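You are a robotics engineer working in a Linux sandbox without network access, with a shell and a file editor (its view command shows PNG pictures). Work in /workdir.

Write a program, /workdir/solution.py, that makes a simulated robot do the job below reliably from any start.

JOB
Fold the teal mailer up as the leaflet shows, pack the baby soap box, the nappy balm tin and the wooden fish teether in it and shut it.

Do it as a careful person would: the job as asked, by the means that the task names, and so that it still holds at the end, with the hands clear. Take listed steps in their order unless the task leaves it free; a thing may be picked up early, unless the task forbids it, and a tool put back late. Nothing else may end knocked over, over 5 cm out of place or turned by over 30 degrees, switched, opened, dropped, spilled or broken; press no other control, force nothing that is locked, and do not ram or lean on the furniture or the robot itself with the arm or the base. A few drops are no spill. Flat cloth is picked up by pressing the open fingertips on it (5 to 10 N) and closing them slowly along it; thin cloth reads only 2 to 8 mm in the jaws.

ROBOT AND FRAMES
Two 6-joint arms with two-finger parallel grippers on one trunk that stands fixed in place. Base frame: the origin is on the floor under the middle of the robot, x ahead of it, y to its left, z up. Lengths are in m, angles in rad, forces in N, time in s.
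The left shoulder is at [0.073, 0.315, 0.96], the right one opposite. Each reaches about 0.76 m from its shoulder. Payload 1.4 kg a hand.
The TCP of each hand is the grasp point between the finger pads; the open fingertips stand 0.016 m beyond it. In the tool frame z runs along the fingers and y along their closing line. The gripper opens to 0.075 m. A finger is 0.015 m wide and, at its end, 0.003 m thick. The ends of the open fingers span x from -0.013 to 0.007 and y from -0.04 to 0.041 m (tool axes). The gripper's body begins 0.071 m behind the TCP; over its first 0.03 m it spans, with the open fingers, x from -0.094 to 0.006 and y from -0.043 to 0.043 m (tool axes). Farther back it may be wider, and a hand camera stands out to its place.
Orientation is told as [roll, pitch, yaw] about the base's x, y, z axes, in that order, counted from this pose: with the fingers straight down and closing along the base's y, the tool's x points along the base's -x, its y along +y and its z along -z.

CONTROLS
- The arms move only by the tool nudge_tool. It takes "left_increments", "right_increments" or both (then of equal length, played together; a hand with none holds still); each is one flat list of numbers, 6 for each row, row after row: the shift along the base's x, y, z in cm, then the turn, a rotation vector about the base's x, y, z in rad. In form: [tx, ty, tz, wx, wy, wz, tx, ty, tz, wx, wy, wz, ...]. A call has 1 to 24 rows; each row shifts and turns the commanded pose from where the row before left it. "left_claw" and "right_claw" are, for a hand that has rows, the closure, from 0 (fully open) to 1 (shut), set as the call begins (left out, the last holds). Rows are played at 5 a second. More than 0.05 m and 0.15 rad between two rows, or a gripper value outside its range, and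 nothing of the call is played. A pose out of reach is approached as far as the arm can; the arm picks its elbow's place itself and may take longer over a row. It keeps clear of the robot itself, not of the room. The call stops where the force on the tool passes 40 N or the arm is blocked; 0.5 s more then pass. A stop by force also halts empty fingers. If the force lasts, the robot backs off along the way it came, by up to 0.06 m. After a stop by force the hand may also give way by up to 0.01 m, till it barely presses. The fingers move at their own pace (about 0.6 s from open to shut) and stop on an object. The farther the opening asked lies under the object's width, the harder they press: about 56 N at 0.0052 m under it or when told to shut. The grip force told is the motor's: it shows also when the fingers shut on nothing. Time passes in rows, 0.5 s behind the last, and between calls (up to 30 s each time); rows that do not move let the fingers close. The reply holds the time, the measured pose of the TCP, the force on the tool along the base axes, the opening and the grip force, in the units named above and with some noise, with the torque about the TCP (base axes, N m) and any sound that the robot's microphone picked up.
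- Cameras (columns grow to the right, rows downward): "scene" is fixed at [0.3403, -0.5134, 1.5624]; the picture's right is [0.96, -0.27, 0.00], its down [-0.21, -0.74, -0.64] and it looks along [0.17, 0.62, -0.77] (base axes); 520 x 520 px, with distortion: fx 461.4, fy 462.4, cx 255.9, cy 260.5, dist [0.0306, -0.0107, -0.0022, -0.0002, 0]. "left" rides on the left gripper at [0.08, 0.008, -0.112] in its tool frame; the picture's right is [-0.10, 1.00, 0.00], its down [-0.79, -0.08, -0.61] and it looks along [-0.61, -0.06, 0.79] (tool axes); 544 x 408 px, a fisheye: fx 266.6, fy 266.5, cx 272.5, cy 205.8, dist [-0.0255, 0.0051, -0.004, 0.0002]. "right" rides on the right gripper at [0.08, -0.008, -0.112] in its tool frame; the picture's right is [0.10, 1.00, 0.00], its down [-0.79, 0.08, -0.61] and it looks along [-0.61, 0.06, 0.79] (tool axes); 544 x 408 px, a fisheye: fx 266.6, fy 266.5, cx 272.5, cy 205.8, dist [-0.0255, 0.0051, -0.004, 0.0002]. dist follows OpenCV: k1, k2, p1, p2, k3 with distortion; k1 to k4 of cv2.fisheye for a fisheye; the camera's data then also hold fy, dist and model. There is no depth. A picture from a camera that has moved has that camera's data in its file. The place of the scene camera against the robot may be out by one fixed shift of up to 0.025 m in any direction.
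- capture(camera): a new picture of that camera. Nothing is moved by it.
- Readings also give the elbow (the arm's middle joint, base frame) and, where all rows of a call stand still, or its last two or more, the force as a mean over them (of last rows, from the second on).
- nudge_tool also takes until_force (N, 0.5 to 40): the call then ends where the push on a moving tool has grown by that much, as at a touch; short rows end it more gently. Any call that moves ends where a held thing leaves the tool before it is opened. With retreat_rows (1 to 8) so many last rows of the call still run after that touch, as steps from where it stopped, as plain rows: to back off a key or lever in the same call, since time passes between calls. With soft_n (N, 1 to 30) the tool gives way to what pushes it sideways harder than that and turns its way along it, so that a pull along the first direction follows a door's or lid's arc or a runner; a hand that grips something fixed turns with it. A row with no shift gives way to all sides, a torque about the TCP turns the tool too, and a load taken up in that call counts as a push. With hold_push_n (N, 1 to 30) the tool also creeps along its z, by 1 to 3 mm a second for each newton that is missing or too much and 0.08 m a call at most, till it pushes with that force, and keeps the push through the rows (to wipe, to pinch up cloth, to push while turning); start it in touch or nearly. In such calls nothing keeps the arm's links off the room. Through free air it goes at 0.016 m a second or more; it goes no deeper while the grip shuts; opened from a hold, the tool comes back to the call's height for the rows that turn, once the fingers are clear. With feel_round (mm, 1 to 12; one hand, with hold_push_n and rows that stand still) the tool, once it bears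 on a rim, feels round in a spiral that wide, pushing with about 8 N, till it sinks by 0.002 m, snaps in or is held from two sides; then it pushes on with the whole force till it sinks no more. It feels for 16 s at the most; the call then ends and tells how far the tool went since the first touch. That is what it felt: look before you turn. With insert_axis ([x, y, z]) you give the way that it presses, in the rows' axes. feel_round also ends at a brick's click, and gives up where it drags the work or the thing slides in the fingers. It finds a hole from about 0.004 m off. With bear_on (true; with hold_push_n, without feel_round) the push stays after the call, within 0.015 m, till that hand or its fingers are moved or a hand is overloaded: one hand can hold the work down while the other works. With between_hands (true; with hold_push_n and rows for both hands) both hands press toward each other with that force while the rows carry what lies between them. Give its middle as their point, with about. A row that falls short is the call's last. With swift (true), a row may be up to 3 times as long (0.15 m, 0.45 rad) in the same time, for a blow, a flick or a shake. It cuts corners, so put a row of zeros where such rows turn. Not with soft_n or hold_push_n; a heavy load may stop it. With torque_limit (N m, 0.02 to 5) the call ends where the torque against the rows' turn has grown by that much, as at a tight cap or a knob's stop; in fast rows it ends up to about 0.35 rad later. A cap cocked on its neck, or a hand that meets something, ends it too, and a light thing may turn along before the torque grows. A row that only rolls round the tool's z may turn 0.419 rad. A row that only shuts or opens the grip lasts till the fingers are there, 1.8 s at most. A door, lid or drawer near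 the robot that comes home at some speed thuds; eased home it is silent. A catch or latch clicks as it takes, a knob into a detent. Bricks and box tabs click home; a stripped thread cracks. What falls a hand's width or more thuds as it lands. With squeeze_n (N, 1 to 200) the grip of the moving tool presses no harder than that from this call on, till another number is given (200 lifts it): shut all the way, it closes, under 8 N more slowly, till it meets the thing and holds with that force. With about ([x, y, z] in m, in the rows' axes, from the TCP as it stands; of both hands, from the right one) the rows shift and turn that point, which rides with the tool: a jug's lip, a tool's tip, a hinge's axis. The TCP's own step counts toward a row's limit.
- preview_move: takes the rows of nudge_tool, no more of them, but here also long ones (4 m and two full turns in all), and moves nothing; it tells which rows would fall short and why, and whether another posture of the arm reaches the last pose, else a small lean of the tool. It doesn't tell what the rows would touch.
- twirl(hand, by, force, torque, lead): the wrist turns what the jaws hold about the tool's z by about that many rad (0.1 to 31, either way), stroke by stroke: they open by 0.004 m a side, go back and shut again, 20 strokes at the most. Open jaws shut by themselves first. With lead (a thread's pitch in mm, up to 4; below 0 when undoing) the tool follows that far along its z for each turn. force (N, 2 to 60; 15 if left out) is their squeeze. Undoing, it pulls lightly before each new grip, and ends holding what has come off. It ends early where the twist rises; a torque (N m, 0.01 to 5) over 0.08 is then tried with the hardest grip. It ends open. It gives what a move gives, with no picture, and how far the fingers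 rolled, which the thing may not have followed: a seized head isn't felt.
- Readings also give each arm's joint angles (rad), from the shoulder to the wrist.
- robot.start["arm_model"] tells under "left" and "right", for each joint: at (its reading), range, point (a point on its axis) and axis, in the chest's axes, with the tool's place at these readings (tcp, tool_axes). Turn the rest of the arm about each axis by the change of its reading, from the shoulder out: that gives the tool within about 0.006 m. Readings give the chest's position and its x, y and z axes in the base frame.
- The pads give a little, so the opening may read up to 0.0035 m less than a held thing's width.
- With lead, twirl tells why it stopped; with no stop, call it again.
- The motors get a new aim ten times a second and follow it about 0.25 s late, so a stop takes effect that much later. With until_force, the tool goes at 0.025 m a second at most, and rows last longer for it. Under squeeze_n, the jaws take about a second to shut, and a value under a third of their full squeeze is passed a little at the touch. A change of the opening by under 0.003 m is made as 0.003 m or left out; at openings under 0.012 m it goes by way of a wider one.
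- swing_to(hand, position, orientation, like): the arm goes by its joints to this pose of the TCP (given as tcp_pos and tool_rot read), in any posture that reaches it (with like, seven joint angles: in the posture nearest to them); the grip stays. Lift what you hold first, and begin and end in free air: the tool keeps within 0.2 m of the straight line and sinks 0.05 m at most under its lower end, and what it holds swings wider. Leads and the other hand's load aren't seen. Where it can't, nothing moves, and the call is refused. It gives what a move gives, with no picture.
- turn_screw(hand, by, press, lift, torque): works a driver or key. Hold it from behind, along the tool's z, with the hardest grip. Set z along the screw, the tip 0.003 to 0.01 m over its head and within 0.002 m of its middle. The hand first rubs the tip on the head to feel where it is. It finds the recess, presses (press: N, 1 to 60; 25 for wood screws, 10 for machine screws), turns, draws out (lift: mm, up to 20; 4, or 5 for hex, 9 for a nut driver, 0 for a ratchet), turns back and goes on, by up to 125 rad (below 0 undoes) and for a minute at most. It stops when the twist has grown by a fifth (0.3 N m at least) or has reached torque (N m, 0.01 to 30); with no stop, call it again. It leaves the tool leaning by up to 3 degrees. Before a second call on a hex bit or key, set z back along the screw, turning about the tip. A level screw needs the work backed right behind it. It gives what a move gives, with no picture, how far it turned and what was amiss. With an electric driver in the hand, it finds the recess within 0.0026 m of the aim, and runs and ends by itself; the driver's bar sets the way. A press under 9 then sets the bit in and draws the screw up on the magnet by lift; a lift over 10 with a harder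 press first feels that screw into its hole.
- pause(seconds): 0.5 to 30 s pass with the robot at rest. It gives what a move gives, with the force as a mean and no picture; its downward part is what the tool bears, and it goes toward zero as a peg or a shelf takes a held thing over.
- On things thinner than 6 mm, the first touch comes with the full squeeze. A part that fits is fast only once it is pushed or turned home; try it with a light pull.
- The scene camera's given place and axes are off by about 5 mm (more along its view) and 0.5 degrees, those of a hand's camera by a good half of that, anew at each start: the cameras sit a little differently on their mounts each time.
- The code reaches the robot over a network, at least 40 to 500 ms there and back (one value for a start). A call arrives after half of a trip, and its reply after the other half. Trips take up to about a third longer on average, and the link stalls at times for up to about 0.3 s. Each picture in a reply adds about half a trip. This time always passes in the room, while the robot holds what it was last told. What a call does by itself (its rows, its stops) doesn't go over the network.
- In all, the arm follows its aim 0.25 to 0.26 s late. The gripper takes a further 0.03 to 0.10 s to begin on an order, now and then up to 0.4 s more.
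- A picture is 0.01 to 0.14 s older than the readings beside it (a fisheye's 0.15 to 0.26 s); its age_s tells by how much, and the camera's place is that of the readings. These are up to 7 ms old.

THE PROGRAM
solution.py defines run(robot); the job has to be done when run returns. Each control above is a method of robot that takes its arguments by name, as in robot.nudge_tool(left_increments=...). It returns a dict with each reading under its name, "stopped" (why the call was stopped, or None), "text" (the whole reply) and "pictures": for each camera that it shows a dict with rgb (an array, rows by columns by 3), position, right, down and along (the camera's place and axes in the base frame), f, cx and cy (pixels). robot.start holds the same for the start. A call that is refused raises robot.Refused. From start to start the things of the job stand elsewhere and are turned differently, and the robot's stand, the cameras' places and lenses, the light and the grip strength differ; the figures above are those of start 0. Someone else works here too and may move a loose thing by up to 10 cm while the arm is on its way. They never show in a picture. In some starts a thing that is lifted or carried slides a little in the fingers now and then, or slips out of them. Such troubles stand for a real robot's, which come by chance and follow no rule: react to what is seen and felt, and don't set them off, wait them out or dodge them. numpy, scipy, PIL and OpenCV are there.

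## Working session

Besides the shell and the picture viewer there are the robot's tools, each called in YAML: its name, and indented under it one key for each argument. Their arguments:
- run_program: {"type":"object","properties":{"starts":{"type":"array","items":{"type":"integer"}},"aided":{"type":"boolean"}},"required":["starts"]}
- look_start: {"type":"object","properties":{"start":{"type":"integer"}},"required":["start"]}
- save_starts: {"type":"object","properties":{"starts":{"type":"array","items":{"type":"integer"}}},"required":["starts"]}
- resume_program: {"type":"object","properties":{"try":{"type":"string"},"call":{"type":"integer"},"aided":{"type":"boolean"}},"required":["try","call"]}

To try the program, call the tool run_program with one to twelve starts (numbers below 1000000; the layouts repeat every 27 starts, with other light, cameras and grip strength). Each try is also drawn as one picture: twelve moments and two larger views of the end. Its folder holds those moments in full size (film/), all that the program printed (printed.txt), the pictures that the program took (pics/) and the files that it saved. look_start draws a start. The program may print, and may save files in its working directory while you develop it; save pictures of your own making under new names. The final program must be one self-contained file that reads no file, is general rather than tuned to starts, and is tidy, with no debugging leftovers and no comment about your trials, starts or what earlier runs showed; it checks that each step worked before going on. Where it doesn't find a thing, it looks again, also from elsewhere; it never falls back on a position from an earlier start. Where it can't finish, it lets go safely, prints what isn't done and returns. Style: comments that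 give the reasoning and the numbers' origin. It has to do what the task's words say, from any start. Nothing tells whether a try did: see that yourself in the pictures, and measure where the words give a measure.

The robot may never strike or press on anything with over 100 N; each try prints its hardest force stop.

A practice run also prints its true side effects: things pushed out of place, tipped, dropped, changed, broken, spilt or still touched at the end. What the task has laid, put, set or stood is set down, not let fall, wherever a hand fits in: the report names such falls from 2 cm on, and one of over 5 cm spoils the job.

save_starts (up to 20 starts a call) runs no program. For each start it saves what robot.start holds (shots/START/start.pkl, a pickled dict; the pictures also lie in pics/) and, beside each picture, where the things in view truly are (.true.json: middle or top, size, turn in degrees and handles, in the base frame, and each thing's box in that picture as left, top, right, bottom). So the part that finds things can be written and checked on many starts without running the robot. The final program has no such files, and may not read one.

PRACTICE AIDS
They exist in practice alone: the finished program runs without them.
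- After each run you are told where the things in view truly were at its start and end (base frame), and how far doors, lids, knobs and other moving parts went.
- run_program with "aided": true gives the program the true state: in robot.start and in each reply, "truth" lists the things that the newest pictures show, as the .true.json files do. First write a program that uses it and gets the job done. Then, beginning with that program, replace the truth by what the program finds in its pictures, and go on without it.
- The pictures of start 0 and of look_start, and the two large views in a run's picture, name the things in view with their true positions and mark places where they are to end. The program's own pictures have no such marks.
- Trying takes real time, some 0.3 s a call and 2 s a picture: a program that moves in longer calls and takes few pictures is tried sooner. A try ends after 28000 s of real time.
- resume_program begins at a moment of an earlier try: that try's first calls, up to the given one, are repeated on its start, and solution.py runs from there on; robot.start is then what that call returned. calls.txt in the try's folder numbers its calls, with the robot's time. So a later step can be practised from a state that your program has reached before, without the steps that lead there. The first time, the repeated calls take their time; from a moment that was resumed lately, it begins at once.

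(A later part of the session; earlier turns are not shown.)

```bash
cd /workdir && cat src/p5_table.py; sed -n '1,/==== lift_wing/p' runs/129_start49/log.txt | grep -v "seek\|touch" | cut -c1-120 | tail -60
```

```text
# ------------------------------------------------------------------- getting the table ready

# The fingers hide what lies beyond them, so the far part of the table takes a leaning hand.
LOOKOUTS = [pose((360, -50, 230), -90), pose((370, 70, 220), -90, 22),
            pose((210, -50, 240), -90), pose((220, 70, 240), -90, 22), pose((500, 0, 220), -90, 15)]
# Postures like those of the folding, turned far enough to tell each joint's error from the rest.
POSTURES = [pose((130, -50, 200), -90), pose((60, 0, 130), -90), pose((110, 40, 85), -90, 40, 20),
            pose((150, 60, 75), -90, 0, 60), pose((40, 130, 75), -90, 30, 80),
            pose((60, 40, 90), -135, 20), pose((100, 100, 75), -20, 35),
            pose((60, -50, 75), 0, 30, -55), pose((30, 60, 170), 0, 25, -10)]
GRIP_LEVEL = 5   # fingertips this far above a thing's foot
PACK_LEAN = 28   # lifts the gripper's broad back over the mailer's back wall
GRIP_LEANS = (-12, 0, 14, PACK_LEAN, 40)


def sight_blank(rig, hand):
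    """Measure the flat blank from where the hand is, if that is over it, or from the lookouts."""
    for lookout in [None] * bool(hand.goal()[0, 3] < 230) + POSTURES[:1] + LOOKOUTS[2::-1]:
        if lookout is not None:
            rig.other(hand).rest()
            hand.rise(130)
            hand.fly(hand.fixed(lookout))
        if rig.calibration.sight(hand, rig.view(hand)):
            return rig.calibration.blank
    raise Failed('the flat mailer is not to be seen')


def calibrate(rig):
    for hand in rig.hands:
        hand.fly(REST, jaws=0)
    for hand in rig.hands:
        hand.fly(hand.fixed(POSTURES[0]))
        x, y, _ = apply(sight_blank(rig, hand), MIDDLE)
        rig.box = on_table(np.clip(x - 45, 370, 420), np.clip(y, -60, 80), -90)
        seen = 0
        for M in POSTURES[1:]:
            if hand.margin(M) > 0:
                hand.fly(M)
                seen += rig.calibration.sight(hand, rig.view(hand))
        hand.rest()
        if seen < 4:
            raise Failed('too few pictures calibrate the %s arm' % hand.name)
    # Far enough out to lie on the table, as it did, and near enough to be reached.
    rig.box = on_table(np.clip(x - 90, 378, 410), 0, -90)


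def apart(rig, thing, M):
    """How far M is from the nearest other thing; soap and fish pass for each other in a picture."""
    return min([norm((M - other.pose)[:2, 3]) for other in rig.things
                if other is not thing and other.pose is not None] + [np.inf])


def find_things(rig):
    """Look from one lookout after another until each thing has been seen."""
    for lookout in LOOKOUTS:
        for hand in rig.hands:
            sought = [thing for thing in rig.things if thing.pose is None]
            if sought and hand.margin(hand.fixed(lookout)) > 0:
                hand.rise(130)
                hand.fly(hand.fixed(lookout), jaws=0)
                view = rig.view(hand)
                hand.rest()
                near = np.array([500, view.pose[1, 3], TABLE])
                hits = [(*thing.seek(view, near, 290), thing) for thing in sought]
                for score, M, thing in sorted(hits, key=lambda hit: -hit[0]):
                    if score > 0.88 and apart(rig, thing, M) > 45:
                        thing.pose = M
    missing = [thing.name for thing in rig.things if thing.pose is None]
    if missing:
        for thing in rig.things:  # it may lie where another is believed to be
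            thing.pose = thing.pose if thing.packed else None
        raise Failed('the %s is not to be seen' % ' and the '.join(missing))


def hand_for(rig, point):
    return rig.left if point[1] > rig.box[1, 3] else rig.right


def finger_room(hand, thing, G):
    """How far the open fingertips at the grip G stay from the other things."""
    tips = apply(hand.to_base(G), block((-8, 8), (-43, 43), [0]))
    return min([-cv2.pointPolygonTest(np.float32(other.outline), (x, y), True)
                for other in hand.rig.things if other is not thing and other.pose is not None
                for x, y, _ in apply(inverse(other.pose), tips)] + [np.inf])


def best_grip(hand, thing, leans=GRIP_LEANS):
    """A grip across the thing's narrow side that is free and well within reach, or None."""
    M = hand.to_own(thing.pose)
    grips = [(min(0.3, hand.margin(G, shift(G, 0, 0, 70)), finger_room(hand, thing, G) / 60)
              - abs(lean - PACK_LEAN) / 500 - abs(wrap(azimuth + 90)) / 5000, G)
             for azimuth in (range(0, 360, 15) if thing.round else yaw_of(M) + np.array([0, 180]))
             for lean in leans for G in [pose(apply(M, (thing.waist, 0, GRIP_LEVEL)), azimuth, lean)]]
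    margin, G = max(grips, key=lambda grip: grip[0])
    return G if margin > 0.04 else None


def pull_pose(hand, thing):
    """Fingertips on a thing's top, leaning to the shoulder; past 43 degrees the pads lift off."""
    M = hand.to_own(thing.pose)
    way = (hand.to_own(at(hand.arm.points[0])) - M)[:3, 3]
    azimuth = np.degrees(np.arctan2(way[1], way[0]))
    return max((pose(apply(M, (x, 0, thing.HEIGHT + 3)), azimuth, lean)
                for lean in (38, 43) for x in (0, -24, 24)),
               key=lambda M: min(0.1, hand.margin(M)))


def pull_closer(hand, thing):
    M = pull_pose(hand, thing)
    way = 70 * rz(yaw_of(M))[:, 0]
    hand.fly(shift(M, 0, 0, 40), jaws=12)
    M = hand.touch(M, 6)
    hand.move((shift(M, *way), (0, 0, -6)), step=6)
    hand.move(shift(M, *way + (0, 0, 40)))
    thing.pose = shift(thing.pose, *hand.axes() @ (0.8 * way))


def sight_thing(rig, hand, thing, G):
    """The thing's pose, seen from just above the grip G or more steeply; None if it isn't seen."""
    for lookout in shift(G, 0, 0, 70), pose(G[:3, 3] + (0, 0, 100), yaw_of(G), -8):
        if hand.margin(lookout) > 0:
            hand.fly(lookout, jaws=75)
            score, M = thing.seek(rig.view(hand), thing.pose[:3, 3], 130)
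            # A weak match is believed if it falls just where the thing was seen before.
            moved = norm((M - thing.pose)[:3, 3])
            if score > np.interp(moved, [5, 15], [0.45, 0.88]) and apart(rig, thing, M) > 45:
                return M
    return None


def pick(rig, thing, leans):
    """Take the thing up, after a last look from close by. Return the hand, or None."""
    for _ in range(12):
        lost = thing.pose is None
        if lost:
            find_things(rig)
        hand = hand_for(rig, thing.pose[:3, 3])
        G = best_grip(hand, thing, leans)
        if G is None and len(leans) == 1:
            return None
        rig.other(hand).rest()
        hand.rise(75)
        was, seen = thing.pose, sight_thing(rig, hand, thing, pull_pose(hand, thing) if G is None else G)
        # Glare may hide it from close by; then the place where it has just been found will do.
        thing.pose = was if seen is None and lost else seen
        if thing.pose is None or norm((thing.pose - was)[:3, 3]) > 12:
            continue
        G = best_grip(hand, thing, leans)
        if G is None:
            if len(leans) > 1:
                pull_closer(hand, thing)
            continue
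        if norm(turn_between(G, hand.goal())) > 0.2:
            hand.fly(shift(G, 0, 0, 70))
        hand.move(shift(G, 0, 0, 22), step=15)
        hand.lower(G[2, 3])
        if hand.goal()[2, 3] < G[2, 3] + 5:  # else a finger stands on the thing
            hand.grip(0, squeeze_n=40)
            if abs(hand.opening() - thing.width) < 9:
                rig.carried = hand, thing, inverse(hand.aim) @ thing.pose
                return hand
            hand.grip(75, squeeze_n=200)
    raise Failed('the %s could not be picked up' % thing.name)


def release(rig):
    """Open the carrying hand just enough, and note where that leaves the thing."""
    hand, thing, in_hand = rig.carried
    M, rig.carried = hand.place() @ in_hand, None
    thing.pose = on_table(*M[:2, 3], yaw_of(M))
    hand.grip(thing.width + 12, squeeze_n=200)


def stroke(blank, goal, share):
    """The blank's pose a share of the way to the goal, turning about its middle."""
    return blend(blank @ at(MIDDLE), goal @ at(MIDDLE), share) @ inverse(at(MIDDLE))


def room_for(rig, thing, M, swept):
    """How far a thing at M stays from the folding hands, the sliding blank and the other things."""
    rim = apply(M, np.c_[thing.outline, np.zeros(len(thing.outline))])
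    u, v, _ = apply(inverse(rig.box), rim).T
    # The gripper's body comes down to the things' height up to 335 mm beside the side walls.
    return min(np.maximum(np.abs(u) - np.where(v < 90, 335, 270), v - 300).min(),
               np.linalg.norm(rim[:, None] - swept, axis=2).min() - 25, apart(rig, thing, M) - 95)


def parking_grip(rig, hand, thing, swept, lean):
    """The grip at the free place nearest the middle, where the table is surest to be, or None."""
    for y in range(280, 520, 15):
        for x in range(565, 400, -30):
            M = on_table(x, -y * hand.flip[0, 0], 0)
            G = pose(hand.to_own(M)[:3, 3] + (0, 0, GRIP_LEVEL), -90, lean)
            if room_for(rig, thing, M, swept) > 8 and hand.margin(G, shift(G, 0, 0, 70)) > 0.04:
                return G
    return None


def park(rig, thing, swept):
    """Move a thing to a free place, lying so that it is easy to take. It is carried low."""
    hand = pick(rig, thing, GRIP_LEANS)
    G = parking_grip(rig, hand, thing, swept, -np.degrees(np.arcsin(hand.goal()[2, 0])))
    if G is not None:
        hand.rise(35)
        hand.fly(shift(G, 0, 0, 30))
        hand.move(G)
    release(rig)
    hand.rise(75)


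def pull_lane(rig, thing):
    """The ground that a thing will be pulled over, which is none if it can be gripped."""
    hand = hand_for(rig, thing.pose[:3, 3])
    if thing.packed or best_grip(hand, thing) is not None:
        return np.zeros((0, 3))
    x, y, _ = hand.arm.points[0] - thing.pose[:3, 3]
    return apply(on_table(*thing.pose[:2, 3], np.degrees(np.arctan2(y, x))),
                 block(range(0, 181, 20), (-35, 0, 35), [0]))


def make_room(rig, swept):
    """Park what lies in the way or is hard to take; tell whether anything was moved."""
    moved = False
    for thing in sorted(rig.things, key=lambda thing: (len(pull_lane(rig, thing)), thing.pose[0, 3])):
        hand = hand_for(rig, thing.pose[:3, 3])
        clear = np.vstack([swept] + [pull_lane(rig, other) for other in rig.things if other is not thing])
        awkward = best_grip(hand, thing, [PACK_LEAN]) is None or room_for(rig, thing, thing.pose, clear) < 0
        if awkward and not thing.packed and parking_grip(rig, hand, thing, clear, PACK_LEAN) is not None:
            attempt(rig, park, thing, clear)
            moved = True
    return moved


def press_poses(hand, blank, turn, moves):
    """Fingertip poses 80 mm from the blank's middle, as it is slid by `moves` and turned."""
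    shares, arm = np.linspace(-0.5, 0.5, 6), 80 * hand.axes()[:, 0]
    points = [hand.to_own(at(apply(blank, MIDDLE) + (t + 0.5) * moves + rz(turn * t) @ arm))[:3, 3]
              for t in shares]
    azimuths = -90 + hand.flip[0, 0] * turn * shares  # the pads would brake the turn otherwise
    # The hand leads and the fingertips trail: pushed ahead, they would dig in or skip.
    u, v, _ = (points[-1] - points[0]) / norm(points[-1] - points[0])
    return max(([pose((*p[:2], 2 * HALF), azimuth, back - 20 * v, side + 8 * u)
                 for p, azimuth in zip(points, azimuths)]
                for back, side in ((4, 4), (14, 4), (14, 18), (28, 18), (28, 35))),
               key=lambda path: min(0.12, hand.margin(path[0], path[-1], shift(path[-1], 0, 0, 50))))


def drag(rig, turn, moves):
    """One stroke with both hands' fingertips pressed on the blank."""
    paths = {hand: press_poses(hand, rig.calibration.blank, turn, moves) for hand in rig.hands}
    for hand in rig.hands:
        hand.rise(75)
    rig.play({hand: hand.plan(hand.arc(shift(path[0], 0, 0, 45)), 35)
              for hand, path in paths.items()}, dict.fromkeys(rig.hands, 0))
    for hand, path in paths.items():
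        level = hand.touch(path[0], 7)[2, 3] - path[0][2, 3]
        path = [shift(M, 0, 0, level) for M in path]
        ways = np.gradient([M[:3, 3] for M in path], axis=0)
        # The soft wrists have to be led by about the friction that they will meet.
        paths[hand] = [(M, 4 * way / norm(way) - (0, 0, 7)) for M, way in zip(path, ways)]
        paths[hand] += [(path[-1], (0, 0, -3)), shift(path[-1], 0, 0, 40)]
    rig.play({hand: hand.plan(keys, 6) for hand, keys in paths.items()}, {})
    rig.play({hand: hand.plan(hand.arc(hand.fixed(pose((140, -30, 150), -90, 5))), 30)
              for hand in rig.hands}, {})


def slide_blank(rig):
    """Clear the way, and drag the blank to the working place stroke by stroke."""
    rims = np.vstack([EDGE_POINT[::3], block(range(-80, 81, 40), range(-80, 241, 40), [0])])
    find_things(rig)
    for _ in range(16):
        blank = sight_blank(rig, rig.right)
        moves = apply(rig.box, MIDDLE) - apply(blank, MIDDLE)
        turn = wrap(yaw_of(rig.box) - yaw_of(blank))
        if make_room(rig, np.vstack([apply(stroke(blank, rig.box, t), rims)
                                     for t in np.linspace(0, 1, 13)])):
            continue
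        if norm(moves) < 12 and abs(turn) < 3:
            rig.box = blank
            return
        if moves[0] > 25:  # it has crept towards the table's edge: first push it back
            turn = 0
        share = 1 / max(1, abs(turn) / 40, norm(moves) / 120)  # the hands have to stay apart
        turn, moves = share * turn, share * moves
        drag(rig, 1.3 * turn, 1.1 * moves)  # the fingertips slip by about that much
        rig.calibration.blank = shift(blank @ about(MIDDLE, rz(turn)), *moves)
        rig.calibration.forget_blank()
    raise Failed('the mailer could not be slid into place')


==== calibrate at call 0, t=0, real 0
#5 sight left True surprise 2 err (0 0 -0.0) mid [512.  82.] yaw 54.6
#8 sight left True surprise 3 err (0 0 -0.0) mid [516.  83.] yaw 55.3
#11 sight left False surprise 3 err (0 0 -0.0) mid [516.  83.] yaw 55.3
#14 sight left True surprise 5 err (0 -0 -0.0) mid [514.  82.] yaw 54.5
#17 sight left True surprise 2 err (0 0 0.0) mid [514.  82.] yaw 54.6
#20 sight left True surprise 9 err (0 0 0.0) mid [513.  81.] yaw 54.4
#23 sight left True surprise 7 err (0 0 -0.0) mid [514.  81.] yaw 54.5
#26 sight left True surprise 10 err (0 0 0.0) mid [512.  82.] yaw 54.5
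#29 sight left True surprise 3 err (0 0 0.0) mid [512.  82.] yaw 54.5
#33 sight right True surprise 2 err (0 0 0.0) mid [509.  85.] yaw 54.5
#36 sight right True surprise 2 err (0 0 0.0) mid [509.  85.] yaw 54.7
#39 sight right True surprise 3 err (-0 0 -0.0) mid [508.  85.] yaw 54.6
#42 sight right True surprise 4 err (0 0 0.0) mid [508.  85.] yaw 54.6
#45 sight right True surprise 4 err (0 -0 0.0) mid [508.  85.] yaw 54.6
#48 sight right True surprise 9 err (0 0 -0.0) mid [508.  85.] yaw 54.6
#51 sight right True surprise 5 err (0 0 0.0) mid [508.  85.] yaw 54.6
#54 sight right True surprise 12 err (0 0 -0.0) mid [508.  85.] yaw 54.6
==== slide_blank at call 56, t=102, real 50
#71 sight right True surprise 8 err (-0 0 0.0) mid [508.  85.] yaw 54.6
#88 sight right True surprise 5 err (1 -1 -0.1) mid [505.  72.] yaw 44.5
#105 sight right True surprise 5 err (-0 -0 0.2) mid [499.  61.] yaw 34.8
#122 sight right True surprise 3 err (0 1 -0.0) mid [488.  54.] yaw 27.1
#138 sight right True surprise 3 err (0 -1 -0.3) mid [486.  44.] yaw 20.1
#155 sight right True surprise 3 err (-0 -0 -0.5) mid [484.  36.] yaw 12.9
#172 sight right True surprise 2 err (-1 0 -0.2) mid [474.  29.] yaw 5.4
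#188 sight right True surprise 2 err (-0 0 -0.3) mid [473.  24.] yaw -1.5
#205 sight right True surprise 3 err (-1 0 -0.0) mid [468.  17.] yaw -8.7
#222 sight right True surprise 2 err (-0 -1 -0.3) mid [464.  12.] yaw -16.9
#239 sight right True surprise 3 err (-0 -0 -0.2) mid [459.   9.] yaw -23.7
#256 sight right True surprise 2 err (-1 -1 -0.2) mid [456.   6.] yaw -31.4
#273 sight right True surprise 3 err (0 -1 -0.4) mid [458.   4.] yaw -40.0
#290 sight right True surprise 2 err (-0 -1 0.0) mid [461.   2.] yaw -48.3
#307 sight right True surprise 3 err (-0 -1 0.1) mid [460.   1.] yaw -55.2
#324 sight right True surprise 1 err (1 -1 -0.3) mid [462.  -2.] yaw -63.1
PRINT slide_blank: the mailer could not be slid into place; trying again
#350 sight right True surprise 4 err (-0 -2 -0.1) mid [460.  -1.] yaw -68.8
#366 sight right True surprise 4 err (0 -0 -0.3) mid [460.  -2.] yaw -74.4
#383 sight right True surprise 3 err (1 -0 -0.3) mid [451.  -1.] yaw -80.0
#399 sight right True surprise 1 err (1 -1 -0.5) mid [452.  -0.] yaw -82.6
#416 sight right True surprise 1 err (1 -0 -0.5) mid [452.  -1.] yaw -83.7
#433 sight right True surprise 1 err (1 -0 -0.4) mid [452.  -1.] yaw -84.6
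#450 sight right True surprise 1 err (0 -1 -0.4) mid [453.  -0.] yaw -85.8
#467 sight right True surprise 0 err (1 -1 -0.3) mid [453.  -0.] yaw -87.1
==== lift_wing at call 468, t=688, real 404
```

```bash
cd /workdir && ls && wc -l src/*.py && cat src/p5_table.py
```

```text
build.py
c.sh
l.sh
p.sh
pics
r.sh
runs
s.sh
shots
solution.py
src
src_bak_110
start0
tools
v
   143 src/dev.py
   116 src/p0_head.py
   109 src/p1_mailer.py
   101 src/p2_arm.py
   245 src/p3_view.py
    77 src/p3b_things.py
    56 src/p3c_calibration.py
   296 src/p4_hand.py
   290 src/p5_table.py
   351 src/p6_fold.py
    87 src/p7_pack.py
   193 src/p8_close.py
    74 src/p9_run.py
     2 src/x_all.py
    23 src/x_cal.py
     2 src/x_e.py
     3 src/x_p.py
     3 src/x_r.py
    13 src/x_t.py
     2 src/x_w.py
  2186 total
# ------------------------------------------------------------------- getting the table ready

# The fingers hide what lies beyond them, so the far part of the table takes a leaning hand.
LOOKOUTS = [pose((360, -50, 230), -90), pose((370, 70, 220), -90, 22),
            pose((210, -50, 240), -90), pose((220, 70, 240), -90, 22), pose((500, 0, 220), -90, 15)]
# Postures like those of the folding, turned far enough to tell each joint's error from the rest.
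POSTURES = [pose((130, -50, 200), -90), pose((60, 0, 130), -90), pose((110, 40, 85), -90, 40, 20),
            pose((150, 60, 75), -90, 0, 60), pose((40, 130, 75), -90, 30, 80),
            pose((60, 40, 90), -135, 20), pose((100, 100, 75), -20, 35),
            pose((60, -50, 75), 0, 30, -55), pose((30, 60, 170), 0, 25, -10)]
GRIP_LEVEL = 5   # fingertips this far above a thing's foot
PACK_LEAN = 28   # lifts the gripper's broad back over the mailer's back wall
GRIP_LEANS = (-12, 0, 14, PACK_LEAN, 40)


def sight_blank(rig, hand):
    """Measure the flat blank from where the hand is, if that is over it, or from the lookouts."""
    for lookout in [None] * bool(hand.goal()[0, 3] < 230) + POSTURES[:1] + LOOKOUTS[2::-1]:
        if lookout is not None:
            rig.other(hand).rest()
            hand.rise(130)
            hand.fly(hand.fixed(lookout))
        if rig.calibration.sight(hand, rig.view(hand)):
            return rig.calibration.blank
    raise Failed('the flat mailer is not to be seen')


def calibrate(rig):
    for hand in rig.hands:
        hand.fly(REST, jaws=0)
    for hand in rig.hands:
        hand.fly(hand.fixed(POSTURES[0]))
        x, y, _ = apply(sight_blank(rig, hand), MIDDLE)
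        rig.box = on_table(np.clip(x - 45, 370, 420), np.clip(y, -60, 80), -90)
        seen = 0
        for M in POSTURES[1:]:
            if hand.margin(M) > 0:
                hand.fly(M)
                seen += rig.calibration.sight(hand, rig.view(hand))
        hand.rest()
        if seen < 4:
            raise Failed('too few pictures calibrate the %s arm' % hand.name)
    # Far enough out to lie on the table, as it did, and near enough to be reached.
    rig.box = on_table(np.clip(x - 90, 378, 410), 0, -90)


def apart(rig, thing, M):
    """How far M is from the nearest other thing; soap and fish pass for each other in a picture."""
    return min([norm((M - other.pose)[:2, 3]) for other in rig.things
                if other is not thing and other.pose is not None] + [np.inf])


def find_things(rig):
    """Look from one lookout after another until each thing has been seen."""
    for lookout in LOOKOUTS:
        for hand in rig.hands:
            sought = [thing for thing in rig.things if thing.pose is None]
            if sought and hand.margin(hand.fixed(lookout)) > 0:
                hand.rise(130)
                hand.fly(hand.fixed(lookout), jaws=0)
                view = rig.view(hand)
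                hand.rest()
                near = np.array([500, view.pose[1, 3], TABLE])
                hits = [(*thing.seek(view, near, 290), thing) for thing in sought]
                for score, M, thing in sorted(hits, key=lambda hit: -hit[0]):
                    if score > 0.88 and apart(rig, thing, M) > 45:
                        thing.pose = M
    missing = [thing.name for thing in rig.things if thing.pose is None]
    if missing:
        for thing in rig.things:  # it may lie where another is believed to be
            thing.pose = thing.pose if thing.packed else None
        raise Failed('the %s is not to be seen' % ' and the '.join(missing))


def hand_for(rig, point):
    return rig.left if point[1] > rig.box[1, 3] else rig.right


def finger_room(hand, thing, G):
    """How far the open fingertips at the grip G stay from the other things."""
    tips = apply(hand.to_base(G), block((-8, 8), (-43, 43), [0]))
    return min([-cv2.pointPolygonTest(np.float32(other.outline), (x, y), True)
                for other in hand.rig.things if other is not thing and other.pose is not None
                for x, y, _ in apply(inverse(other.pose), tips)] + [np.inf])


def best_grip(hand, thing, leans=GRIP_LEANS):
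    """A grip across the thing's narrow side that is free and well within reach, or None."""
    M = hand.to_own(thing.pose)
    grips = [(min(0.3, hand.margin(G, shift(G, 0, 0, 70)), finger_room(hand, thing, G) / 60)
              - abs(lean - PACK_LEAN) / 500 - abs(wrap(azimuth + 90)) / 5000, G)
             for azimuth in (range(0, 360, 15) if thing.round else yaw_of(M) + np.array([0, 180]))
             for lean in leans for G in [pose(apply(M, (thing.waist, 0, GRIP_LEVEL)), azimuth, lean)]]
    margin, G = max(grips, key=lambda grip: grip[0])
    return G if margin > 0.04 else None


def pull_pose(hand, thing):
    """Fingertips on a thing's top, leaning to the shoulder; past 43 degrees the pads lift off."""
    M = hand.to_own(thing.pose)
    way = (hand.to_own(at(hand.arm.points[0])) - M)[:3, 3]
    azimuth = np.degrees(np.arctan2(way[1], way[0]))
    return max((pose(apply(M, (x, 0, thing.HEIGHT + 3)), azimuth, lean)
                for lean in (38, 43) for x in (0, -24, 24)),
               key=lambda M: min(0.1, hand.margin(M)))


def pull_closer(hand, thing):
    M = pull_pose(hand, thing)
    way = 70 * rz(yaw_of(M))[:, 0]
    hand.fly(shift(M, 0, 0, 40), jaws=12)
    M = hand.touch(M, 6)
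    hand.move((shift(M, *way), (0, 0, -6)), step=6)
    hand.move(shift(M, *way + (0, 0, 40)))
    thing.pose = shift(thing.pose, *hand.axes() @ (0.8 * way))


def sight_thing(rig, hand, thing, G):
    """The thing's pose, seen from just above the grip G or more steeply; None if it isn't seen."""
    for lookout in shift(G, 0, 0, 70), pose(G[:3, 3] + (0, 0, 100), yaw_of(G), -8):
        if hand.margin(lookout) > 0:
            hand.fly(lookout, jaws=75)
            score, M = thing.seek(rig.view(hand), thing.pose[:3, 3], 130)
            # A weak match is believed if it falls just where the thing was seen before.
            moved = norm((M - thing.pose)[:3, 3])
            if score > np.interp(moved, [5, 15], [0.45, 0.88]) and apart(rig, thing, M) > 45:
                return M
    return None


def pick(rig, thing, leans):
    """Take the thing up, after a last look from close by. Return the hand, or None."""
    for _ in range(12):
        lost = thing.pose is None
        if lost:
            find_things(rig)
        hand = hand_for(rig, thing.pose[:3, 3])
        G = best_grip(hand, thing, leans)
        if G is None and len(leans) == 1:
            return None
        rig.other(hand).rest()
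        hand.rise(75)
        was, seen = thing.pose, sight_thing(rig, hand, thing, pull_pose(hand, thing) if G is None else G)
        # Glare may hide it from close by; then the place where it has just been found will do.
        thing.pose = was if seen is None and lost else seen
        if thing.pose is None or norm((thing.pose - was)[:3, 3]) > 12:
            continue
        G = best_grip(hand, thing, leans)
        if G is None:
            if len(leans) > 1:
                pull_closer(hand, thing)
            continue
        if norm(turn_between(G, hand.goal())) > 0.2:
            hand.fly(shift(G, 0, 0, 70))
        hand.move(shift(G, 0, 0, 22), step=15)
        hand.lower(G[2, 3])
        if hand.goal()[2, 3] < G[2, 3] + 5:  # else a finger stands on the thing
            hand.grip(0, squeeze_n=40)
            if abs(hand.opening() - thing.width) < 9:
                rig.carried = hand, thing, inverse(hand.aim) @ thing.pose
                return hand
            hand.grip(75, squeeze_n=200)
    raise Failed('the %s could not be picked up' % thing.name)


def release(rig):
    """Open the carrying hand just enough, and note where that leaves the thing."""
    hand, thing, in_hand = rig.carried
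    M, rig.carried = hand.place() @ in_hand, None
    thing.pose = on_table(*M[:2, 3], yaw_of(M))
    hand.grip(thing.width + 12, squeeze_n=200)


def stroke(blank, goal, share):
    """The blank's pose a share of the way to the goal, turning about its middle."""
    return blend(blank @ at(MIDDLE), goal @ at(MIDDLE), share) @ inverse(at(MIDDLE))


def room_for(rig, thing, M, swept):
    """How far a thing at M stays from the folding hands, the sliding blank and the other things."""
    rim = apply(M, np.c_[thing.outline, np.zeros(len(thing.outline))])
    u, v, _ = apply(inverse(rig.box), rim).T
    # The gripper's body comes down to the things' height up to 335 mm beside the side walls.
    return min(np.maximum(np.abs(u) - np.where(v < 90, 335, 270), v - 300).min(),
               np.linalg.norm(rim[:, None] - swept, axis=2).min() - 25, apart(rig, thing, M) - 95)


def parking_grip(rig, hand, thing, swept, lean):
    """The grip at the free place nearest the middle, where the table is surest to be, or None."""
    for y in range(280, 520, 15):
        for x in range(565, 400, -30):
            M = on_table(x, -y * hand.flip[0, 0], 0)
            G = pose(hand.to_own(M)[:3, 3] + (0, 0, GRIP_LEVEL), -90, lean)
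            if room_for(rig, thing, M, swept) > 8 and hand.margin(G, shift(G, 0, 0, 70)) > 0.04:
                return G
    return None


def park(rig, thing, swept):
    """Move a thing to a free place, lying so that it is easy to take. It is carried low."""
    hand = pick(rig, thing, GRIP_LEANS)
    G = parking_grip(rig, hand, thing, swept, -np.degrees(np.arcsin(hand.goal()[2, 0])))
    if G is not None:
        hand.rise(35)
        hand.fly(shift(G, 0, 0, 30))
        hand.move(G)
    release(rig)
    hand.rise(75)


def pull_lane(rig, thing):
    """The ground that a thing will be pulled over, which is none if it can be gripped."""
    hand = hand_for(rig, thing.pose[:3, 3])
    if thing.packed or best_grip(hand, thing) is not None:
        return np.zeros((0, 3))
    x, y, _ = hand.arm.points[0] - thing.pose[:3, 3]
    return apply(on_table(*thing.pose[:2, 3], np.degrees(np.arctan2(y, x))),
                 block(range(0, 181, 20), (-35, 0, 35), [0]))


def make_room(rig, swept):
    """Park what lies in the way or is hard to take; tell whether anything was moved."""
    moved = False
    for thing in sorted(rig.things, key=lambda thing: (len(pull_lane(rig, thing)), thing.pose[0, 3])):
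        hand = hand_for(rig, thing.pose[:3, 3])
        clear = np.vstack([swept] + [pull_lane(rig, other) for other in rig.things if other is not thing])
        awkward = best_grip(hand, thing, [PACK_LEAN]) is None or room_for(rig, thing, thing.pose, clear) < 0
        if awkward and not thing.packed and parking_grip(rig, hand, thing, clear, PACK_LEAN) is not None:
            attempt(rig, park, thing, clear)
            moved = True
    return moved


def press_poses(hand, blank, turn, moves):
    """Fingertip poses 80 mm from the blank's middle, as it is slid by `moves` and turned."""
    shares, arm = np.linspace(-0.5, 0.5, 6), 80 * hand.axes()[:, 0]
    points = [hand.to_own(at(apply(blank, MIDDLE) + (t + 0.5) * moves + rz(turn * t) @ arm))[:3, 3]
              for t in shares]
    azimuths = -90 + hand.flip[0, 0] * turn * shares  # the pads would brake the turn otherwise
    # The hand leads and the fingertips trail: pushed ahead, they would dig in or skip.
    u, v, _ = (points[-1] - points[0]) / norm(points[-1] - points[0])
    return max(([pose((*p[:2], 2 * HALF), azimuth, back - 20 * v, side + 8 * u)
                 for p, azimuth in zip(points, azimuths)]
                for back, side in ((4, 4), (14, 4), (14, 18), (28, 18), (28, 35))),
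               key=lambda path: min(0.12, hand.margin(path[0], path[-1], shift(path[-1], 0, 0, 50))))


def drag(rig, turn, moves):
    """One stroke with both hands' fingertips pressed on the blank."""
    paths = {hand: press_poses(hand, rig.calibration.blank, turn, moves) for hand in rig.hands}
    for hand in rig.hands:
        hand.rise(75)
    rig.play({hand: hand.plan(hand.arc(shift(path[0], 0, 0, 45)), 35)
              for hand, path in paths.items()}, dict.fromkeys(rig.hands, 0))
    for hand, path in paths.items():
        level = hand.touch(path[0], 7)[2, 3] - path[0][2, 3]
        path = [shift(M, 0, 0, level) for M in path]
        ways = np.gradient([M[:3, 3] for M in path], axis=0)
        # The soft wrists have to be led by about the friction that they will meet.
        paths[hand] = [(M, 4 * way / norm(way) - (0, 0, 7)) for M, way in zip(path, ways)]
        paths[hand] += [(path[-1], (0, 0, -3)), shift(path[-1], 0, 0, 40)]
    rig.play({hand: hand.plan(keys, 6) for hand, keys in paths.items()}, {})
    rig.play({hand: hand.plan(hand.arc(hand.fixed(pose((140, -30, 150), -90, 5))), 30)
              for hand in rig.hands}, {})


def slide_blank(rig):
    """Clear the way, and drag the blank to the working place stroke by stroke."""
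    rims = np.vstack([EDGE_POINT[::3], block(range(-80, 81, 40), range(-80, 241, 40), [0])])
    find_things(rig)
    for _ in range(16):
        blank = sight_blank(rig, rig.right)
        moves = apply(rig.box, MIDDLE) - apply(blank, MIDDLE)
        turn = wrap(yaw_of(rig.box) - yaw_of(blank))
        if make_room(rig, np.vstack([apply(stroke(blank, rig.box, t), rims)
                                     for t in np.linspace(0, 1, 13)])):
            continue
        if norm(moves) < 12 and abs(turn) < 3:
            rig.box = blank
            return
        if moves[0] > 25:  # it has crept towards the table's edge: first push it back
            turn = 0
        share = 1 / max(1, abs(turn) / 40, norm(moves) / 120)  # the hands have to stay apart
        turn, moves = share * turn, share * moves
        drag(rig, 1.3 * turn, 1.1 * moves)  # the fingertips slip by about that much
        rig.calibration.blank = shift(blank @ about(MIDDLE, rz(turn)), *moves)
        rig.calibration.forget_blank()
    raise Failed('the mailer could not be slid into place')
```

```bash
cd /workdir && cat src/p8_close.py src/p9_run.py && grep -n -i -E "blank|slide" runs/129_start49/log.txt | head -60
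```

```text
# ----------------------------------------------------------------------------------- closing

LID_VIEW = {'back': 2, 'lid': 8, 'tuck': 12, 'wing right': 8, 'wing left': 8}


def lid_frame(lid):
    """x along the lid's crease, y up the lid, z out of its inner face."""
    return panel('lid', 89, lid) @ at((0, 111.9, 0))


def hold_side(rig, hand):
    """Press a side wall down, clear of the lid's way, unless the hand does so already."""
    if not hand.push.any():
        look(rig, hand, LID_VIEW)
        bring_back(rig, hand)
        hand.press_on(pose((102.5, -22, 61), -90, 10, 35), 20)


def on_tuck(lid, tuck, out=12):
    """A fork on the tuck flap, its tips `out` from the crease."""
    return panel('tuck', 89, lid, tuck) @ pose((25, 216.6 + out, 0), 0, 30, 90)


def pinch_tuck(rig, hand):
    """Take the flap from above; a flap that leans back is set upright by the closing fingers."""
    look(rig, hand, LID_VIEW)
    lid, tuck = rig.angles['lid'], rig.angles.get('tuck', 0)
    upright = max(tuck, 10 - lid)
    fork = shift(on_tuck(lid, upright), 0, (on_tuck(lid, tuck, 30) - on_tuck(lid, upright, 30))[1, 3], 0)
    hand.fly(backed(fork, 65), jaws=64)
    hand.move(fork, step=15)
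    hand.move(on_tuck(lid, upright), jaws=20)
    hand.pinch('tuck flap')


def by_lid(lid, u, up, ahead):
    """Fingertips that come from the side and close across the lid."""
    return lid_frame(lid) @ pose((u, up, ahead), 0, 62, 90)


def behind_wing(lid, wing, out=38, jaws=50):
    """The front fingertip on the wing's back, `out` from its crease."""
    u, _, ahead = (92.3, 0, 0) + ry(-wing) @ (out, 0, -3)
    return by_lid(lid, u, 58, ahead - jaws / 2)


def fold_wing(rig, hand):
    """While the other hand holds the lid, sweep the wing round and squeeze it flat against it."""
    holder, name = rig.other(hand), 'wing' + hand.side
    if holder.goal()[2, 3] < 100 and holder.holds_card():
        holder.withdraw(24, 50)
    if hand.holds_card():
        hand.withdraw(30, 70)
    pull = rig.angles['lid'] < -15
    if pull:  # a lid that leans far back is out of the wing hand's reach
        hold_side(rig, hand)
    else:
        hand.rest()
    pinch_tuck(rig, holder)
    if pull:
        push = FREE
        for _ in range(2):
            push = holder.follow(on_tuck(8, 0), push)
        rig.angles.update({'lid': 0, 'tuck': 10})
        hand.move(shift(hand.goal(), 20, 0, 30))
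    look(rig, hand, LID_VIEW, pose((190, -40, 150), -90, 10, 20))
    lid = rig.angles['lid'] + 6
    hand.fly(behind_wing(lid, -14, 80), jaws=50)
    hand.move(*[behind_wing(lid, wing) for wing in (-28, 0, 25, 50, 75, 100, 125, 145)])
    hand.move(by_lid(lid, 66, 54, 4), jaws=10, step=5)  # or it would catch on the side wall
    hand.move(by_lid(lid, 84, 56, 14), jaws=44)
    hand.move(by_lid(lid, 125, 70, 20), by_lid(lid, 170, 100, 30))
    rig.angles[name] = 89
    look(rig, hand, LID_VIEW, pose((190, -40, 150), -90, 10, 20))
    if rig.angles[name] < 75:
        raise Failed('the%s wing has not stayed folded' % hand.side)


def fold_tuck(rig):
    """Crank the flap far over while the lid gives way backwards, which keeps the wrist in range."""
    hand = rig.right
    hold_side(rig, rig.left)
    if not hand.holds_card():
        pinch_tuck(rig, hand)
    hand.move(*[on_tuck(*key) for key in ((-10, 30), (-30, 70), (-42, 105), (-52, 132))])
    hand.move(on_tuck(-30, 100), on_tuck(0, 70))
    hand.withdraw(30, 70)
    rig.angles.update({'lid': -10, 'tuck': 67})
    look(rig, hand, LID_VIEW)
    if rig.angles['tuck'] < 50:
        raise Failed('the tuck flap has not stayed folded')


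NEAR_HOLDER = -30  # where the lid is worked; farther off, the mailer swings round the holding hand
FROM_BEHIND = pose((60, 100, 75), 0, 38)  # shows the lid's front edge against the table
# The lid at rest, and with its flap inside, which then slides down the front wall.
LID_STATES = [{'lid': lid, 'tuck': tuck} for lid, tuck in
              ((42, 70), (62, 102), (70, 100), (77, 98), (83, 95), (89, 90))]


def behind_lid(lid, jaws=0, side=0, up=75, back=28):
    """The rear fingertip on the lid's back, `up` from its crease."""
    R = attitude(0, back, side)
    rear = apply(lid_frame(lid), (NEAR_HOLDER, up, -3))
    return at(rear - R[:, 1] * np.sign(R[1, 1]) * jaws / 2, R)


def astride(lid, tuck, out, tilt, jaws):
    """The front fingertip on the flap's back, `out` from its crease, the other beyond the corner."""
    R = attitude(0, 28, -tilt)
    front = apply(panel('tuck', 89, lid, tuck), (NEAR_HOLDER, 216.6 + out, -2))
    return at(front + R[:, 1] * np.sign(R[1, 1]) * jaws / 2, R)


def lower_lid(rig, hand):
    """Push the lid nearly shut once, so that it comes to rest half way."""
    def by_corner(lid):
        return behind_lid(lid, up=92, back=np.interp(lid, [0, 50], [40, 25]))

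    behind = by_corner(rig.angles['lid'] - 11)
    hand.fly(shift(behind, 185, 0, 40), jaws=0)
    hand.move(shift(behind, 125, 0, 10), behind, step=15)
    push = FREE
    for lid in (5, 20, 35, 50, 65, 80):
        if lid > rig.angles['lid']:
            push = hand.follow(by_corner(lid), push, most=8)
            if hand.lag() > 18:  # more would only slide the mailer
                raise Failed('a wing has caught on a side wall')
    hand.move(*map(by_corner, (60, 40, 20)))
    hand.rise(185)
    rig.angles.update({'lid': 42, 'tuck': 67})
    look(rig, hand, LID_VIEW)
    if rig.angles['lid'] < 28:
        raise Failed('the lid has not come down')


def tuck_in(rig, hand):
    """Squeeze the flap in under the lid, and lower it behind the front wall."""
    lid = min(55, rig.angles['lid'] + rig.angles['back'] - 89)
    ready = astride(lid, rig.angles['tuck'], 44, 0, 75)
    hand.fly(shift(ready, 0, 0, 45), jaws=75)
    hand.move(ready)
    # One finger folds the flap until the corner is a sharp wedge; a blunt one would slip away
    # downwards from a squeeze. The pushes are what the crease takes at each angle.
    for tuck, tilt, jaws, push in ((85, 3, 70, 1.5), (102, 8, 62, 2), (116, 14, 54, 3), (126, 20, 44, 3)):
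        inward = panel('tuck', 89, 45, tuck)[:3, 2]
        hand.move((astride(45, tuck, 37, tilt, jaws), push * inward), jaws=jaws, step=6)
    hand.move((astride(46, 130, 37, 24, 35), (0, 2, 0)), jaws=35, step=6)
    hand.move((astride(47, 132, 37, 27, 28), (0, 1, 0)), jaws=28, step=6)
    look(rig, hand, LID_VIEW, None, guesses=[{'lid': 48, 'tuck': 130}, {'lid': 58, 'tuck': 120}])
    rig.angles.update({'lid': 42, 'tuck': 70})  # if it were let go here
    hand.move(*[(astride(lid, 130, 37, lid - 22, 28), (0, 0, -2)) for lid in (54, 60, 67)], step=6)
    if hand.lag() > 20:
        raise Failed('the tuck flap has not gone in')
    for key in ((68, 120, 35, 38, 35), (69, 108, 33, 28, 44)):
        hand.move((astride(*key), (0, -0.5, -2)), jaws=key[-1], step=6)
    hand.move((behind_lid(75, 52, -15), (0, 0, -2)), jaws=52, step=6)
    hand.move((behind_lid(79, 60), (0, 0, -2)), jaws=60, step=6)


def see_lid(rig, hand):
    """Few of the lid's edges show when it is nearly shut, so its state is told by the outline."""
    hand.rise(165)
    hand.fly(shift(FROM_BEHIND, 0, 0, 90), jaws=0)
    fit = look(rig, hand, {}, FROM_BEHIND, guesses=LID_STATES)
    rig.angles.update(min(LID_STATES, key=lambda state: fit.stray_pixels({**fit.angles, **state})))
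    hand.rise(185)


def shut_lid(rig):
    """Bring the lid down, get the flap in and press the lid home, from wherever it stands."""
    hand = rig.right
    if rig.angles['lid'] >= 28:
        see_lid(rig, hand)
    if rig.angles['lid'] < 55:
        hold_side(rig, rig.left)
        if rig.angles['lid'] < 28:
            lower_lid(rig, hand)
        tuck_in(rig, hand)
        rig.left.withdraw(0, 60)
        rig.left.rest()
    else:
        hand.fly(shift(behind_lid(rig.angles['lid'], 60), 0, 0, 30), jaws=60)
    for lid, press in ((82, 3), (90, 3), (90, 12)):
        hand.move((behind_lid(lid, 60), (0, 0, -press)), step=6)
        if hand.lag() > 16:
            raise Failed('the lid does not go down')
    see_lid(rig, hand)
    if rig.angles['lid'] < 86:
        raise Failed('the lid has not stayed shut')
    hand.rest()


# ------------------------------------------------------------------------------ the whole job

def set_down(rig):
    """Put what is carried on the table, unless it has slipped out."""
    hand, thing, _ = rig.carried
    if abs(hand.opening() - thing.width) > 12:
        rig.carried = thing.pose = None
        return
    if np.abs(hand.goal()[:2, 3]).max() < 170:  # over the mailer
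        hand.rise(CARRY)
        hand.fly(pose((210, -20, CARRY), -90, PACK_LEAN))
    hand.lower(GRIP_LEVEL)
    release(rig)


def let_go(rig):
    """Free both hands and take them clear; a move that fails here doesn't bar the others."""
    if rig.carried:
        with suppress(Failed):
            set_down(rig)
    rig.carried = None
    for hand in sorted(rig.hands, key=lambda hand: -hand.push[2]):  # the one that holds down last
        with suppress(Failed):
            hand.relax()
    for hand in rig.hands:
        with suppress(Failed):
            hand.grip(min(75, hand.opening() + 25), squeeze_n=200)
            hand.move(backed(hand.goal(), 50), step=12)
    for hand in rig.hands:
        with suppress(Failed):
            hand.rise(min(hand.goal()[2, 3] + 30, 200))
            hand.rest()


def attempt(rig, step, *arguments, tries=5):
    """Do a step; where its checks fail, let go and begin it again."""
    for left in range(tries - 1, -1, -1):
        try:
            return step(rig, *arguments)
        except Failed as why:
            if not left:
                raise
            print('%s: %s; trying again' % (step.__name__, why))
            let_go(rig)


STEPS = [('calibrate the arms', calibrate),
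         ('slide the mailer into reach', slide_blank),
         ('lift the lid wing', lift_wing),
         ('raise the back wall', raise_back),
         ('raise the front wall', raise_front),
         ('fold in the left ears', fold_ears, 'left'),
         ('lock the left side wall', roll_side, 'left'),
         ('fold in the right ears', fold_ears, 'right'),
         ('lock the right side wall', roll_side, 'right'),
         ('pack the baby soap box', pack, 'soap'),
         ('pack the nappy balm tin', pack, 'tin'),
         ('pack the wooden fish teether', pack, 'fish'),
         ('fold in the right wing', fold_wing, 'right'),
         ('fold in the left wing', fold_wing, 'left'),
         ('fold the tuck flap', fold_tuck),
         ('shut the lid', shut_lid)]


def run(robot):
    rig = Rig(robot)
    for done, (_, step, *names) in enumerate(STEPS):
        try:
            attempt(rig, step, *[getattr(rig, name) for name in names])
        except Failed as why:
            let_go(rig)
            print('Stopped, as %s. Not done: %s.' % (why, '; '.join(row[0] for row in STEPS[done:])))
            return
    print('The mailer is folded, packed and shut.')
19:==== slide_blank at call 56, t=102, real 50
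74:PRINT slide_blank: the mailer could not be slid into place; trying again
```

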